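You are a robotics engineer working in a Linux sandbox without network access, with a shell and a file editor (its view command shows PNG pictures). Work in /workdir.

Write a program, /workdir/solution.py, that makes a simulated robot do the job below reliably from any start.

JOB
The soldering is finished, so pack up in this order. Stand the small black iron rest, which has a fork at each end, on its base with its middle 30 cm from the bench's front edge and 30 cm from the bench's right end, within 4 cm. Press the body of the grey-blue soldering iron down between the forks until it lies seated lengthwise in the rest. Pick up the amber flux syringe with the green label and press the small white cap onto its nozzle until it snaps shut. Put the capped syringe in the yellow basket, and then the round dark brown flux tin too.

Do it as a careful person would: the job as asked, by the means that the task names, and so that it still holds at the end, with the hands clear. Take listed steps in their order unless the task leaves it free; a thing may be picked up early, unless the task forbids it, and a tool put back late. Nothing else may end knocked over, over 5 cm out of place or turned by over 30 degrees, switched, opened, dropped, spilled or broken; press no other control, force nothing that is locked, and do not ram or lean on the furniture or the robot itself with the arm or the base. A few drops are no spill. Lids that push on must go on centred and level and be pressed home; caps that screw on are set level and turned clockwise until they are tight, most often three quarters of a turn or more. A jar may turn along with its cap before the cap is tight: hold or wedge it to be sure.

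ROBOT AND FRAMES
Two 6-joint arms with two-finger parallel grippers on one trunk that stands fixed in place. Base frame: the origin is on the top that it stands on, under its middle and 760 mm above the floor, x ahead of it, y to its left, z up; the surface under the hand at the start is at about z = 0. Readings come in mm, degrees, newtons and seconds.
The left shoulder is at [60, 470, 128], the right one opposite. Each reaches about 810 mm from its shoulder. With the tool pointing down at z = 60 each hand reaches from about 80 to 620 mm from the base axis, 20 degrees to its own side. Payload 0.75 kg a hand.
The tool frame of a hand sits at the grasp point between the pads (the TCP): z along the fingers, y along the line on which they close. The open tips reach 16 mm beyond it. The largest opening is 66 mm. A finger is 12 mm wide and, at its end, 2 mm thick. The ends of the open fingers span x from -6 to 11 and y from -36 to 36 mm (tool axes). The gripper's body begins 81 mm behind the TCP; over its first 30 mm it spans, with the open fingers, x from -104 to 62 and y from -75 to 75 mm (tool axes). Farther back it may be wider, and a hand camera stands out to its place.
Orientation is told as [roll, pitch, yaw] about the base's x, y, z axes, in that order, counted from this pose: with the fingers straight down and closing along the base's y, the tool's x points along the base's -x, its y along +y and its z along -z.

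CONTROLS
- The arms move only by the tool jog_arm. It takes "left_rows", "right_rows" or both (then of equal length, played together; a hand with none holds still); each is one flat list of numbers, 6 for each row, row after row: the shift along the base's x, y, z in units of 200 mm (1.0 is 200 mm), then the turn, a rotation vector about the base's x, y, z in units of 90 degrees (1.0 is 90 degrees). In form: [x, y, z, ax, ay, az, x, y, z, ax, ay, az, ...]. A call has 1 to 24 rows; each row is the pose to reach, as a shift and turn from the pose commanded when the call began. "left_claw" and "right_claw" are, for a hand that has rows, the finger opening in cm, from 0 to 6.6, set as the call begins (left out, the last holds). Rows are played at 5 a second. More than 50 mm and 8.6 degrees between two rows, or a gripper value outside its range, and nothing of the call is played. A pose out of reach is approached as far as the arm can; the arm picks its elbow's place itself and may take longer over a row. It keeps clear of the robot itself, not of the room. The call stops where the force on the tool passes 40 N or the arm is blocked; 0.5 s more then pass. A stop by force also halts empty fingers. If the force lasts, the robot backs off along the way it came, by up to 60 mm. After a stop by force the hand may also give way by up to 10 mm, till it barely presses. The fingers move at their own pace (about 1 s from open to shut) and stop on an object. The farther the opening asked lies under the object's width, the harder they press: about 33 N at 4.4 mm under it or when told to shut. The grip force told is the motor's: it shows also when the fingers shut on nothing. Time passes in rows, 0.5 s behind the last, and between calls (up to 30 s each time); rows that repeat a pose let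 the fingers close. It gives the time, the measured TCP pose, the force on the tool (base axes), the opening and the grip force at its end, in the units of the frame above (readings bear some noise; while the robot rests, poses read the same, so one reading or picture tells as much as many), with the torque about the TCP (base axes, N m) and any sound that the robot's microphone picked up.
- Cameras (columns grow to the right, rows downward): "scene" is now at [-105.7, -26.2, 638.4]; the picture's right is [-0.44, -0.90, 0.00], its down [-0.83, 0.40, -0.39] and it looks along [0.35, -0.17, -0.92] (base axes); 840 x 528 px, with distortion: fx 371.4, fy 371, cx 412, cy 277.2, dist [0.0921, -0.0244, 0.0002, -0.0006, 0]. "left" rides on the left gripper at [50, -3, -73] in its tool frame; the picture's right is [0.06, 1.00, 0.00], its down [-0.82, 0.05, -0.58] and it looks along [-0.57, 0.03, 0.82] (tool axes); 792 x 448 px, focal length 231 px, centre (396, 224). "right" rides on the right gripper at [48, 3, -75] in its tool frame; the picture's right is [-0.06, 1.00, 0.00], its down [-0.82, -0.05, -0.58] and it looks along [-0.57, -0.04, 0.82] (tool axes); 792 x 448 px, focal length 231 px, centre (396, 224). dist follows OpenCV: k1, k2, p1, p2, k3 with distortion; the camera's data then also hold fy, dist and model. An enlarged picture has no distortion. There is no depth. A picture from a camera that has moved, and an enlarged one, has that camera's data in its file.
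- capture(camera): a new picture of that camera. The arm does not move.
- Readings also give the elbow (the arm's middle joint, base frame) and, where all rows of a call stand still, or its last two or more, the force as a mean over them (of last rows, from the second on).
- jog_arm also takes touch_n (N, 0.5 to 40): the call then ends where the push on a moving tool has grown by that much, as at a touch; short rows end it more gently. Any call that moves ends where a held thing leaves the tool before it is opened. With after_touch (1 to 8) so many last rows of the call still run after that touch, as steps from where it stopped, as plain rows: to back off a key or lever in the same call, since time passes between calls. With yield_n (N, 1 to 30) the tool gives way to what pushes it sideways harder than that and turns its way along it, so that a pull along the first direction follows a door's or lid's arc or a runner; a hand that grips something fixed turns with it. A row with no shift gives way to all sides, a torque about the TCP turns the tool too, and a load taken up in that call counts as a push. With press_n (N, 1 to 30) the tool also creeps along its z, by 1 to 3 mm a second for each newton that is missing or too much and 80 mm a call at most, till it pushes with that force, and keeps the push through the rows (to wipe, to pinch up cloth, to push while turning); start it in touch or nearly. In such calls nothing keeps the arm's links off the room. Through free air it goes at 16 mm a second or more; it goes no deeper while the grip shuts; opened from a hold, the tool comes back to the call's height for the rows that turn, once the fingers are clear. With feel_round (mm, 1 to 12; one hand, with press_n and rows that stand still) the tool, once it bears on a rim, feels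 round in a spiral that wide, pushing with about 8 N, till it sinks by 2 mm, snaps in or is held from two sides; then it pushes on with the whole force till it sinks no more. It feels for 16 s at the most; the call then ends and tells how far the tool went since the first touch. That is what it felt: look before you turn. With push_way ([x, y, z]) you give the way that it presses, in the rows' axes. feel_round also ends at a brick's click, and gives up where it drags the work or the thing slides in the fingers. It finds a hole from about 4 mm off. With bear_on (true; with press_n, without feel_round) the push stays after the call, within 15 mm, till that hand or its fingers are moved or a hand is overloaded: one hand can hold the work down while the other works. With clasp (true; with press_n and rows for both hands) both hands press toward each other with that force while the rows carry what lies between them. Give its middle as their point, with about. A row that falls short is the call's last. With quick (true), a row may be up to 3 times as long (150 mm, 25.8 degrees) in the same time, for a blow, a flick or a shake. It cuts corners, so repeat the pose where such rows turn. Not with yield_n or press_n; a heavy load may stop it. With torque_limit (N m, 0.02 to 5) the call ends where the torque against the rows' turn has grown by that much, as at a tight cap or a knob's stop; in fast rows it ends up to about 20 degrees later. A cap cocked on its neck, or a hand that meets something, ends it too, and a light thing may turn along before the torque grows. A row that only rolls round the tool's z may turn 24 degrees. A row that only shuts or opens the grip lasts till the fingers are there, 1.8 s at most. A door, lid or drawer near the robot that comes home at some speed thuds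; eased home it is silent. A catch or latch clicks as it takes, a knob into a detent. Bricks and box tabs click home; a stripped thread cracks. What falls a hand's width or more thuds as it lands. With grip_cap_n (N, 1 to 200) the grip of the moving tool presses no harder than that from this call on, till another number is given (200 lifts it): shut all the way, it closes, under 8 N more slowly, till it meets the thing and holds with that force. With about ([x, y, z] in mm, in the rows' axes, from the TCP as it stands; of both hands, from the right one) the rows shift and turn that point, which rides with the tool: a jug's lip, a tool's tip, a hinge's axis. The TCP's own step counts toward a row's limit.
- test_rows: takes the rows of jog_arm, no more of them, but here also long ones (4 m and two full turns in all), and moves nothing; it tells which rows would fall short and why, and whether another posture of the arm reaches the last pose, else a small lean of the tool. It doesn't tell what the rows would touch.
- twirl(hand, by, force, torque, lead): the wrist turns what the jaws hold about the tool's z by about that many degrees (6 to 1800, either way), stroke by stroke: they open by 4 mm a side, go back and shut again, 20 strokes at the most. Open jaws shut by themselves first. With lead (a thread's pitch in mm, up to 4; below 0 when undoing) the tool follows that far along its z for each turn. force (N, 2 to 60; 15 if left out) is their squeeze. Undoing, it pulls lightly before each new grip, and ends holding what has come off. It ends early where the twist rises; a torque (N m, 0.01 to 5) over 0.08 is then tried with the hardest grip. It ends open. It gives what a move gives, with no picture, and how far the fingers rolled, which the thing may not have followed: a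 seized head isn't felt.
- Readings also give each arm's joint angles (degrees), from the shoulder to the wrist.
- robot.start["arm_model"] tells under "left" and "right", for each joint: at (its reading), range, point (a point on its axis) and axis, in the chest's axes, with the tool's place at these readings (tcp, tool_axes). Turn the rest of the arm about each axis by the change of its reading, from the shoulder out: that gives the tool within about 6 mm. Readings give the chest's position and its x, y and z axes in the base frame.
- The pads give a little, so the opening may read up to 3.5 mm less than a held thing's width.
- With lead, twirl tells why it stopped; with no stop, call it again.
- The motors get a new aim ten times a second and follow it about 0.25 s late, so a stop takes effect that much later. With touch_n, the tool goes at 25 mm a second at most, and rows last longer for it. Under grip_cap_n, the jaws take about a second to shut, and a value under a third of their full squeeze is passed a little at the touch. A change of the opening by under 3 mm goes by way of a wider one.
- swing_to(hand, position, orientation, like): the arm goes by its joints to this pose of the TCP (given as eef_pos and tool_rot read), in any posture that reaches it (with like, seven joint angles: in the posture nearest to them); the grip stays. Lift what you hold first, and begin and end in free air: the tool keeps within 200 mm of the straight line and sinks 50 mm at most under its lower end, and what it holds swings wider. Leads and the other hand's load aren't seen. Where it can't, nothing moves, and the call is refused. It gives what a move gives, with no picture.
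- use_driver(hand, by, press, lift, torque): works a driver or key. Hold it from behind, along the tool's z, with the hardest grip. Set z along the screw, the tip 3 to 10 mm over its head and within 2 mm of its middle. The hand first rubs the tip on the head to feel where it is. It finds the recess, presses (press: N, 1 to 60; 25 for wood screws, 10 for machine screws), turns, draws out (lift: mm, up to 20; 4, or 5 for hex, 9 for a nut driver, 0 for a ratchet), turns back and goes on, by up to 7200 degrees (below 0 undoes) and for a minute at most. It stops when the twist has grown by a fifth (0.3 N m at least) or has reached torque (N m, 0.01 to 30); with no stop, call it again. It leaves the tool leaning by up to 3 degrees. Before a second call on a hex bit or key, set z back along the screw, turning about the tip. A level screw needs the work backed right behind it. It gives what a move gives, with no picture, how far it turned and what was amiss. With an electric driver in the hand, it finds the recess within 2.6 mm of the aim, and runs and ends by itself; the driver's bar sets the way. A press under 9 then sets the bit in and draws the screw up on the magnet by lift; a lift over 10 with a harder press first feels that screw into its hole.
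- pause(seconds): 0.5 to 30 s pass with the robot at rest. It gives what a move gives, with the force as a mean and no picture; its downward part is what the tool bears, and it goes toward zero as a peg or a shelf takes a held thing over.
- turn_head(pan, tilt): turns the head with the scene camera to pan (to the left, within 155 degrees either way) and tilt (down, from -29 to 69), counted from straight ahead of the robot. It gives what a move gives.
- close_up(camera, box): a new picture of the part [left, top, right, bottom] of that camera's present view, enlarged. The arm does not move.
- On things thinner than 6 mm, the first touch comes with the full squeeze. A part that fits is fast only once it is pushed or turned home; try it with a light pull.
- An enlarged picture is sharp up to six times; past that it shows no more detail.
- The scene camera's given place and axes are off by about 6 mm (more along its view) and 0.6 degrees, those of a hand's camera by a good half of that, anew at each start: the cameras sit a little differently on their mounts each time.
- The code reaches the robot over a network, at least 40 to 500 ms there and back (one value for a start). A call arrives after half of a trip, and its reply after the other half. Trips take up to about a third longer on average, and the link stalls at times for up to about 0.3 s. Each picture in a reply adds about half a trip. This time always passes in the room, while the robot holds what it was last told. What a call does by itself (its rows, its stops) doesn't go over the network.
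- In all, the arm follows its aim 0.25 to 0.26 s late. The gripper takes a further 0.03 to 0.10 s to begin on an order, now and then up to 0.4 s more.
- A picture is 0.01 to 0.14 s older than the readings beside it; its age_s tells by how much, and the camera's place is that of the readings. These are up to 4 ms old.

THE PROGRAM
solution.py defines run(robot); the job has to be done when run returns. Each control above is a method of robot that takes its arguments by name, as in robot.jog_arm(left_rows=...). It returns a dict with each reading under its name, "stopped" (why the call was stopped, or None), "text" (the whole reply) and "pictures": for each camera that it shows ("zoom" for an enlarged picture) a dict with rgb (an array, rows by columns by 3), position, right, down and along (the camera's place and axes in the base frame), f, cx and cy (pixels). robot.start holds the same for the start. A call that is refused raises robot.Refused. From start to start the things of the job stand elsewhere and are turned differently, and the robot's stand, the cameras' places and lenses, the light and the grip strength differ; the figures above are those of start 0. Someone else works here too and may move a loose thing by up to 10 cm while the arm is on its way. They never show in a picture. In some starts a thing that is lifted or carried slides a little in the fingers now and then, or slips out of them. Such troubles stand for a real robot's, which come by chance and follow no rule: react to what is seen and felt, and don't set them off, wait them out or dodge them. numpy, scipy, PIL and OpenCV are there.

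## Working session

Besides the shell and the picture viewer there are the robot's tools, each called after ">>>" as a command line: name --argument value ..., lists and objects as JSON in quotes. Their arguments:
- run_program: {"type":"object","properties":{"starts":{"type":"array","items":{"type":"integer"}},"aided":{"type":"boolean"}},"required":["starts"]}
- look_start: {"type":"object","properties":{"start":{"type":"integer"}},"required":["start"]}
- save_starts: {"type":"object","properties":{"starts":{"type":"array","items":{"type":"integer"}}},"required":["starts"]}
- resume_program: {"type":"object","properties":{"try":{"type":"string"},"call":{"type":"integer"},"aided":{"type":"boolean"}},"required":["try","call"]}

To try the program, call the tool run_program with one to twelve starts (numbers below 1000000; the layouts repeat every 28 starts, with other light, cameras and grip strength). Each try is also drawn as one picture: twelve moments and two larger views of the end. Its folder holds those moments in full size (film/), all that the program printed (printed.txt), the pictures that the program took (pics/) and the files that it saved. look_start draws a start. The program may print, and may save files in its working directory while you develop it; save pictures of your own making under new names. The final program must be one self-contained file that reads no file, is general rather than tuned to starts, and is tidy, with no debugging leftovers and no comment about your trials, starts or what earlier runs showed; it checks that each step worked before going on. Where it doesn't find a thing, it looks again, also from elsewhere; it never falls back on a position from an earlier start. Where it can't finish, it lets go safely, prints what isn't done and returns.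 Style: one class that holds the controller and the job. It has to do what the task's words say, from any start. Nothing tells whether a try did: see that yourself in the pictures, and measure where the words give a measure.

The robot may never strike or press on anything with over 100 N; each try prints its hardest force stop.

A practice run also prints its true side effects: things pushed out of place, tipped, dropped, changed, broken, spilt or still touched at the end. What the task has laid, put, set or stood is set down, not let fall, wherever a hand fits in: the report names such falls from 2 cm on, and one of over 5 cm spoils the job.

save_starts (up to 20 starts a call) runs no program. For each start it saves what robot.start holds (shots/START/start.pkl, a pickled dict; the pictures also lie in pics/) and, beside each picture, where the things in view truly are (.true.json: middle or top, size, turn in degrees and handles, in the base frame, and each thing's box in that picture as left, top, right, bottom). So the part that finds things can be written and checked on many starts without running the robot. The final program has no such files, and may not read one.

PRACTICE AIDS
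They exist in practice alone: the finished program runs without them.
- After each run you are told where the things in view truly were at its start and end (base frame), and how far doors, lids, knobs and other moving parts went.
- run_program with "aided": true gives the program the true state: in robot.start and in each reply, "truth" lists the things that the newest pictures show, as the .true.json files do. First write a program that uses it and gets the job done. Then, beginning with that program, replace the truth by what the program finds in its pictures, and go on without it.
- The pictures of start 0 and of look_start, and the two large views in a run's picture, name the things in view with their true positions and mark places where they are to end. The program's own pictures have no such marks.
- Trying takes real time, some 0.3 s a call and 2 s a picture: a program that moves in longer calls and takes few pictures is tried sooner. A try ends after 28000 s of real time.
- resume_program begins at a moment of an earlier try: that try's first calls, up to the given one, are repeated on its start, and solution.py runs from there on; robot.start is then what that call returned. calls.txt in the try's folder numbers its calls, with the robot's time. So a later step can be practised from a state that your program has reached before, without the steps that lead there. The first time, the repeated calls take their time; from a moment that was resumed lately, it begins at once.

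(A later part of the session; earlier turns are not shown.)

```bash
cd /workdir && wc -l src/*.py && cat build.sh && ls dev runs | head -150
```

```text
  124 src/p0.py
  220 src/p1.py
  280 src/p2.py
  179 src/p3.py
  243 src/p4.py
  196 src/p5.py
  341 src/p6.py
    4 src/p7.py
 1587 total
#!/bin/sh
cd /workdir; cat src/p*.py > dev/sol.py
if [ -n "$1" ]; then cat dev/sol.py dev/logger.py $1 > solution.py; else cp dev/sol.py solution.py; fi
python -m pyflakes solution.py 2>/dev/null | grep -v redefinition; python -m py_compile solution.py
dev:
F.pkl
armfit.py
base.py
basket.pkl
cal.py
caps.pkl
d.sh
drop.py
drop2.py
drop3.py
e1.py
e2.py
e20.py
e21.py
e3.py
e4.py
ed.py
fric.py
full.py
ld.py
loads.pkl
logger.py
mock.py
noz.pkl
off.py
pile.pkl
pile2.pkl
reg0.py
reg1.py
regs.pkl
slides.py
sol.py
t1.py
t10.py
t11.py
t12.py
t13.py
t14.py
t15.py
t16.py
t17.py
t18.py
t19.py
t2.py
t20.py
t21.py
t22.py
t23.py
t24.py
t3.py
t30.py
t31.py
t32.py
t33.py
t34.py
t35.py
t35_tin.txt
t4.py
t40.py
t41.py
t42.py
t43.py
t44.py
t5.py
t50.py
t51.py
t52.py
t53.py
t53.txt
t54.py
t55.py
t56.py
t57.py
t58.py
t59.py
t6.py
t60.py
t61.py
t7.py
t70.py
t71.py
t72.py
t73.py
t74.py
t75.py
t8.py
t9.py
util.py
v.py
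x.py

runs:
003_start0
004_start11
005_start11
006_start0
006_start5
006_start8
007_start39
007_start40
007_start45
008_start0
009_start0
009_start5
009_start8
010_start0
010_start5
010_start8
011_start0
012_start0
013_start0
014_start0
015_start0
016_start0
017_start0
018_start0
019_start0
019_start11
019_start2
019_start5
020_start0
021_start0
022_start32
022_start33
022_start39
022_start41
022_start42
022_start45
022_start48
022_start54
023_start29
023_start31
023_start34
023_start35
023_start37
023_start38
023_start39
023_start41
023_start42
023_start44
023_start46
023_start5
024_start29
024_start31
024_start34
024_start35
024_start37
024_start44
025_start60
```

```bash
cd /workdir && cat src/p0*.py src/p1*.py
```

```text
"""Pack up the soldering bench: rest, iron, capped syringe and flux tin.

The head camera is calibrated on the wood grain of the bench, which also gives a map of that grain.
Each hand camera is calibrated on its own fingers and finds its place on the map, which corrects the
motor readings. Things are found by colour and measured by fitting their outlines. Units are mm and
degrees; a pose is a 4 x 4 matrix in the base frame; a hand's pose is that of the point between its
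fingertips.
"""
import re
from functools import lru_cache
from itertools import product

import cv2
import numpy as np
from numpy.linalg import inv, norm
from scipy.ndimage import grey_dilation
from scipy.optimize import least_squares
from scipy.spatial import ConvexHull
from scipy.spatial.transform import Rotation

SIDE = {'right': 1, 'left': -1}
SHOULDER = {hand: np.array([60.0, -470.0 * side, 128.2]) for hand, side in SIDE.items()}
UPPER_ARM = np.array([60.0, 0.0, 300.0])
FOREARM = 300.0
WRIST_TO_TCP = 200.0
TCP_TO_TIPS = np.array([3.3, 0.0, 17.0])
JOINT_LOW = np.array([-170, -100, 22, -170, 15, -170])
JOINT_HIGH = np.array([170, 67, 174, 170, 122, 170])
JOINT_MARGIN = np.array([12, 12, 36, 12, 12, 12])
# How far an arm's model may be off: six joint angles, three shifts of its base and two tilts.
ARM_DOUBT = np.array([1.5, 0.7, 0.7, 4, 1.5, 3, 5, 5, 3, 0.4, 0.4])
STIFFNESS = np.array([1.0, 3.8, 5.5, 1.4, 1.2, 0.2])  # N m for each degree that a command leads its joint
ROW_UNITS = np.array([200, 200, 200, 90, 90, 90])

MAP_CORNER = np.array([-260, -720])
MAP_SIZE = (780, 1140)
SURVEY_VIEWS = ((80, 69), (35, 42), (-40, 42), (-80, 69), (0, 69))
SEARCH_VIEWS = ((0, 69), (-70, 69), (70, 69))

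RIM_HEIGHT = 94
PILE_HEIGHT = RIM_HEIGHT + 20  # allowed for broad things that lie across the basket's rim; slim ones get half
ROUND = ('cap', 'tin')

# Tones relative to the bench's wood: the usual value and the tolerance.
COLOURS = {
    'wood': ((-0.1, 0.06, 0.0), (0.6, 0.18, 0.035)),
    'black': ((-0.15, -0.25, 0.03), (0.45, 0.13, 0.035)),
    'blue': ((-0.1, -0.55, 0.02), (1.3, 0.17, 0.05)),
    'amber': ((0.25, 0.48, 0.18), (0.6, 0.27, 0.09)),
    'green': ((0.0, -0.35, 0.18), (0.8, 0.2, 0.09)),
    'white': ((0.95, -0.26, 0.03), (0.45, 0.15, 0.05)),
    'brown': ((-0.15, -0.04, 0.052), (0.7, 0.14, 0.03)),
    'yellow': ((0.2, 1.6, 0.9), (1.2, 1.6, 0.75)),
}
# How a thing looks from above: the heights of its origin and of its top, the radius of its corners, the
# least score of a match, and its patches of colour, each as (colour, least x, greatest x, half width).
LOOKS = {
    'basket': (0, RIM_HEIGHT, 38, 0.25, [('yellow', -119, 119, 66)]),
    'syringe': (9, 10, 0, 0.4, [('amber', -36, -15, 9), ('green', -15, 21, 9), ('amber', 21, 36, 9), ('white', 36, 43, 6)]),
    'rest': (0, 8, 5, 0.35, [('black', -56, 56, 23)]),
    'iron': (8.5, 11, 4, 0.5, [('blue', -58, 58, 11)]),
    'tin': (5, 7, 27, 0.33, [('brown', -27, 27, 27)]),
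    'cap': (6, 7, 7, 0.5, [('white', -7, 7, 7)]),
}
# The share of a thing's outline that has to lie on edges for the thing to count as seen, from afar and from close by.
FAR_FIT = {'basket': 0.35, 'syringe': 0.4, 'rest': 0.45, 'iron': 0.42, 'tin': 0.5, 'cap': 0.62}
NEAR_FIT = {'basket': 0.35, 'syringe': 0.42, 'rest': 0.5, 'iron': 0.5, 'tin': 0.45, 'cap': 0.56}

# Where the fingertips take a thing off the bench, in its own frame: the choices of x, the z, and the choices of yaw.
GRIPS = {
    'rest': ((34, -46), 6.5, (90, 270)),
    'iron': ((9,), -5.5, (0, 180)),
    'syringe': ((0,), -5.5, (0, 180)),
    'cap': ((0,), -3.5, range(0, 360, 15)),
    'tin': ((0,), -3.8, range(0, 360, 15)),
}
SPARE_SHIFTS = {'iron': (-15, 20, -28, 40), 'syringe': (-15, 15, -28, 28)}
WIDTH = {'rest': 8, 'iron': 20, 'syringe': 18, 'cap': 13, 'tin': 53}
OPENING = {'rest': 28, 'iron': 33, 'syringe': 36, 'cap': 33, 'tin': 66}
IRON_HEIGHT = 17
TIN_THICKNESS = 10

REST_GOAL = (300, 300, 0)  # from the bench's front right corner
IRON_SEAT = (-21, 0, 26.5)  # in the rest's frame
CAP_SEAT = (49, 0, 0)  # in the syringe's frame

PLAY = 20
RELEASE = 7
HOVER = 45
CARRY = 22
SAFE_GAP = 15
WALL_GAP = 5
PILE_GAP = 10
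TURNS = sorted(range(-165, 181, 15), key=abs)
ROUNDS = 16


class PackUp:
    """The controller and the job."""

    def __init__(self, robot):
        self.robot = robot
        self.state = dict(robot.start)
        self.random = np.random.default_rng(0)
        self.shapes = self.make_shapes()
        self.fence = self.skin(self.shapes['fence'])
        self.mount = {camera: np.eye(4) for camera in ('scene', *SIDE)}
        self.arm_error = {hand: np.zeros_like(ARM_DOUBT) for hand in SIDE}
        self.arm_covariance = {hand: np.diag(ARM_DOUBT ** 2) for hand in SIDE}
        self.lead = {hand: np.zeros(6) for hand in SIDE}
        self.retreat = {}
        self.barred = []
        self.loads = {hand: {} for hand in SIDE}
        self.gripped = {}
        self.dropped = set()
        self.rolls = dict.fromkeys(LOOKS, 0)
        self.sightings = {}
        self.places = {'robot': np.eye(4)}
        self.cells = np.dstack([*(np.indices(MAP_SIZE) + MAP_CORNER[:, None, None]), np.zeros(MAP_SIZE)])
        self.bare = np.zeros(MAP_SIZE, np.uint8)
        self.grain = self.wood = self.corner = self.pile = self.yellow = self.cap_sound = None
        self.surveyed = self.capped = self.cap_fell = False
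        self.stowed = {}

    # ------------------------------------------------------------------ geometry

    @staticmethod
    def frame(shift=(0, 0, 0), turn=(0, 0, 0)):
        """The pose with this position and rotation vector."""
        pose = np.eye(4)
        pose[:3, :3] = cv2.Rodrigues(np.radians(np.asarray(turn, float)))[0]
        pose[:3, 3] = shift
        return pose

    @staticmethod
    def apply(pose, points):
        return np.asarray(points, float) @ pose[:3, :3].T + pose[:3, 3]

    @staticmethod
    def step_to(start, end):
        """The shift and the rotation vector, in base axes, that lead from one pose to another."""
        turn = Rotation.from_matrix(end[:3, :3] @ start[:3, :3].T).as_rotvec(degrees=True)
        return np.r_[end[:3, 3] - start[:3, 3], turn]

    @staticmethod
    def heading(pose):
        return np.degrees(np.arctan2(pose[1, 0], pose[0, 0]))

    def stepped(self, pose, step):
        result = self.frame(turn=step[3:]) @ pose
        result[:3, 3] = pose[:3, 3] + step[:3]
        return result

    def raised(self, pose, height):
        return self.frame((0, 0, height)) @ pose

    def backed(self, pose):
        return pose @ self.frame((0, 0, -HOVER))

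    def pointing_down(self, point, yaw, pitch=0):
        """A hand pose with its x axis (the camera's side) toward yaw, leaning to that side by pitch."""
        return self.frame(point, (0, 0, yaw)) @ self.frame(turn=(0, pitch, 0)) @ self.frame(turn=(180, 0, 0))

    def standing(self, point, yaw):
        """The pose of the syringe as it stands on its flange, under a point."""
        return self.frame((*point[:2], 43), (0, 0, yaw)) @ self.frame(turn=(0, -90, 0))

    # ------------------------------------------------------------------ shapes, as lists of convex parts

    @staticmethod
    def part(points):
        hull = ConvexHull(points)
        return {'points': hull.points, 'faces': hull.simplices, 'planes': np.unique(hull.equations.round(5), axis=0)}

    def moved(self, pose, parts):
        return [{'points': self.apply(pose, part['points']), 'faces': part['faces'], 'planes': part['planes'] @ inv(pose)}
                for part in parts]

    def box(self, xs, ys, zs):
        return self.part(list(product(xs, ys, zs)))

    def slab(self, *levels):
        """A part through level rounded rectangles, each as (z, half length, half width, corner radius)."""
        arc = np.radians(np.linspace(0, 90, 7))
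        return self.part([(sx * (length - radius + radius * np.cos(a)), sy * (width - radius + radius * np.sin(a)), z)
                          for z, length, width, radius in levels for sx, sy, a in product((1, -1), (1, -1), arc)])

    def disc(self, *levels):
        """A part that is round about z, through (z, radius) levels."""
        return self.slab(*[(z, radius, radius, radius) for z, radius in levels])

    def rod(self, *sections, widen=1.0):
        """A part that is round about x, through (x, radius) sections."""
        return self.part([(x, widen * radius * np.cos(a), radius * np.sin(a))
                          for x, radius in sections for a in np.radians(np.arange(0, 360, 15))])

    def make_shapes(self):
        forks = [self.box(xs, ys, zs) for xs in ((30, 38), (-50, -42))
                 for ys, zs in (((-12, 12), (4, 18)), ((12, 17), (4, 28)), ((-17, -12), (4, 28)))]
        mast = [self.disc((0, 50), (65, 50)), self.disc((65, 35), (100, 35)),
                *self.moved(self.frame((0, 0, 80), (0, -17.4, 0)), [self.disc((0, 18), (480, 18))])]
        base = [self.disc((0, 102), (20, 102)), self.disc((20, 70), (85, 70)), self.disc((85, 42), (150, 42)),
                self.box((-198, -60), (-50, 50), (0, 70))]
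        guarded = [self.disc((0, 115), (90, 115)), self.disc((90, 70), (150, 70)), self.box((-210, 0), (-70, 70), (0, 103))]
        feet = [self.frame((x, y, 0)) for x, y, _ in SHOULDER.values()]
        return {
            'robot': mast + [part for foot in feet for part in self.moved(foot, base)],
            'fence': [self.box((-400, -60), (-1, 1), (195, 260)), *(part for foot in feet for part in self.moved(foot, guarded))],
            'forearm': [self.box((-22, 22), (-38, 38), (0, FOREARM + 20))],
            'wrist': [self.box((-25, 19), (-75, 75), (-130, -92)), self.box((19, 60), (-14, 14), (-128, -88)),
                      self.box((-108, -25), (-24, 24), (-175, -113)), self.box((-45, 35), (-40, 40), (-217, -120))],
            'rest': [self.slab((0, 56, 22, 5), (4, 56, 22, 5)), *forks],
            'iron': [self.slab((-8.5, 56, 8.2, 3), (-6.7, 57.7, 10, 4), (6.7, 57.7, 10, 4), (8.5, 56, 8.2, 3)),
                     self.rod((57.8, 7), (69, 4)), self.rod((69, 2.6), (105, 2.6), (117.3, 0.3))],
            'syringe': [self.rod((-43, 9), (-37, 9), widen=4 / 3), self.rod((-37, 9), (-15, 9)),
                        self.rod((-15, 9), (21, 9)), self.rod((21, 9), (36, 9)), self.rod((36, 8.6), (43, 5))],
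            'cap': [self.disc((-6, 5.65), (-5, 6.2), (5, 6.2), (6, 5.65))],
            'tin': [self.disc((-5, 26), (4, 26)), self.disc((4, 26.2), (5, 26.2))],
            'hollow': [self.slab((4, 91, 31, 24), (86, 110, 56, 30), (PILE_HEIGHT, 111, 57, 30))],
            'long walls': [self.part([(x, side * y, z) for x in (-100, 100) for y, z in ((33, 0), (57, RIM_HEIGHT), (66, RIM_HEIGHT))])
                           for side in (1, -1)],
            'basket': [self.slab((0, 98, 40, 32), (85, 112, 58, 30)),
                       self.slab((RIM_HEIGHT - 0.1, 111, 57, 31), (RIM_HEIGHT, 111, 57, 31)),
                       self.slab((85, 117, 66, 37), (RIM_HEIGHT, 117, 66, 37))],
        }

    def roll_shape(self, name, roll):
        """Roll a thing about the x axis of its frame."""
        self.shapes[name] = self.moved(self.frame(turn=(roll, 0, 0)), self.shapes[name])
        self.rolls[name] = (self.rolls[name] + roll) % 360

    @lru_cache(maxsize=32)
    def fingers(self, opening):
        """Both fingers, through sections given as (z, least x, greatest x, inner y, outer y)."""
        tip, knee, root = (0, -4.7, 4.7, 0, 0.4), (-45, -19.6, 12.6, 3.7, 23), (-70, -28, 23, 6, 27.3)
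        slide = (-90, -24, 18, 7, 27.3)
        return [self.part([(x, side * (opening / 2 + y), z) for z, *span in pair for x in span[:2] for y in span[2:]])
                for pair in ((tip, knee), (knee, root, slide)) for side in (1, -1)]

    def scenery(self, *skip):
        """The pose and the parts of everything known, but for the things and hands to skip."""
        items = [(pose, self.shapes[name]) for name, pose in self.places.items() if name not in skip]
        for hand in (hand for hand in SIDE if hand not in skip):
            items.append((self.pose(hand), self.fingers(self.opening(hand))))
            items += [(self.held(hand, name), self.shapes[name]) for name in self.loads[hand] if name not in skip]
        return items

    def skin(self, parts):
        """Points spread over the parts' surfaces, about 4 mm apart."""
        for part in (part for part in parts if 'skin' not in part):
            corners = part['points'][part['faces']]
            areas = norm(np.cross(corners[:, 1] - corners[:, 0], corners[:, 2] - corners[:, 0]), axis=1) / 2
            faces = self.random.choice(corners, int(areas.sum() / 16), p=areas / areas.sum())
            weights = self.random.dirichlet((1, 1, 1), len(faces))
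            part['skin'] = np.vstack([part['points'], np.einsum('ij,ijk->ik', weights, faces)])
        return np.vstack([part['skin'] for part in parts])

    @staticmethod
    def outside(part, points):
        """How far each point lies outside a part."""
        return (points @ part['planes'][:, :3].T + part['planes'][:, 3]).max(-1)

    def gap(self, pose, parts, points):
        """The least distance between the parts and the points, counted up to 30 mm."""
        points, least = self.apply(inv(pose), points), 30
        for part in parts:
            near = points
            for axis, (low, high) in enumerate(zip(part['points'].min(0) - least, part['points'].max(0) + least)):
                near = near[(near[:, axis] > low) & (near[:, axis] < high)]
            least = self.outside(part, near).min(initial=least)
        return least

    # ------------------------------------------------------------------ kinematics

    def links(self, hand, joints):
        """Poses of the forearm (at the elbow) and of the hand."""
        side = SIDE[hand]
        upper = self.frame(SHOULDER[hand], (0, 0, side * joints[0])) @ self.frame(turn=(0, joints[1], 0))
        fore = upper @ self.frame(UPPER_ARM, (0, joints[2], 0)) @ self.frame(turn=(0, 0, side * joints[3]))
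        wrist = fore @ self.frame((0, 0, FOREARM), (0, joints[4], 0)) @ self.frame(turn=(0, 0, side * joints[5]))
        return fore, wrist @ self.frame(TCP_TO_TIPS + (0, 0, WRIST_TO_TCP))

    def solve(self, hand, pose):
        """Joint angles for a hand pose, with the elbow up; the arm is stretched if it is too far."""
        side = SIDE[hand]
        x, y, z = self.apply(pose, -TCP_TO_TIPS - (0, 0, WRIST_TO_TCP)) - SHOULDER[hand]
        reach, upper = norm((x, y, z)), norm(UPPER_ARM)
        crank = np.arctan2(UPPER_ARM[0], UPPER_ARM[2])
        lift = np.arccos(min(1, (reach ** 2 + upper ** 2 - FOREARM ** 2) / (2 * reach * upper)))
        bend = np.arccos(min(1, (reach ** 2 - upper ** 2 - FOREARM ** 2) / (2 * upper * FOREARM)))
        waist, shoulder, elbow = np.degrees([np.arctan2(y, x), np.arccos(z / reach) - lift - crank, bend + crank])
        rest = inv(self.frame(turn=(0, 0, waist)) @ self.frame(turn=(0, shoulder + elbow, 0))) @ pose
        roll, pitch, twist = np.degrees([np.arctan2(rest[1, 2], rest[0, 2]), np.arccos(np.clip(rest[2, 2], -1, 1)),
                                         np.arctan2(rest[2, 1], -rest[2, 0])])
        return np.array([side * waist, shoulder, elbow, side * roll, pitch, side * twist])

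    def base_error(self, hand, error):
        return self.frame(SHOULDER[hand] + error[6:9], (*error[9:], 0)) @ self.frame(-SHOULDER[hand])

    def motors(self, hand, pose):
        """The joint readings at which a hand truly has a pose."""
        return self.solve(hand, inv(self.base_error(hand, self.arm_error[hand])) @ pose) - self.arm_error[hand][:6]

    def joint_room(self, hand, pose):
        """How much of its usual margin the tightest joint has left at a pose."""
        joints = self.motors(hand, pose)
        return min(((joints - JOINT_LOW) / JOINT_MARGIN).min(), (JOINT_HIGH - joints).min() / JOINT_MARGIN.min())

    def reading(self, hand):
        """The hand's pose as its motors tell it."""
        pose = self.frame(self.state[f'{hand}_eef_pos'])
        pose[:3, :3] = Rotation.from_euler('xyz', self.state[f'{hand}_tool_rot'], degrees=True).as_matrix()
        return pose @ self.frame(turn=(0, 180, 0)) @ self.frame(TCP_TO_TIPS)

    def joints(self, hand):
        return self.solve(hand, self.reading(hand))

    def correction(self, hand, error):
        """What turns the present readings into true poses, if the arm's model has this error."""
        joints = np.delete(self.state[f'{hand}_joint angles'], 2)
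        return self.base_error(hand, error) @ self.links(hand, joints + error[:6])[1] @ inv(self.links(hand, joints)[1])

    def pose(self, hand):
        return self.correction(hand, self.arm_error[hand]) @ self.reading(hand)

    def held(self, hand, name):
        return self.pose(hand) @ self.loads[hand][name]

    def opening(self, hand):
        return self.state[f'{hand}_width']

    def slipped(self, hand):
        """Say if a hand's fingers have shut farther than its load allows."""
        return bool(self.loads[hand]) and self.opening(hand) < self.gripped[hand] - 5.5

    def call(self, control, **arguments):
        """Use a control; keep track of the cap's last sound, and of how far the joints creep toward their commands."""
        commands = {hand: self.joints(hand) + self.lead[hand] for hand in SIDE}
        reply = getattr(self.robot, control)(**arguments)
        self.state.update(reply)
        self.cap_sound = [self.cap_sound, *re.findall('snap|pop', str(reply.get('heard')))][-1]
        self.lead = {hand: commands[hand] - self.joints(hand) for hand in SIDE}
        return reply
```

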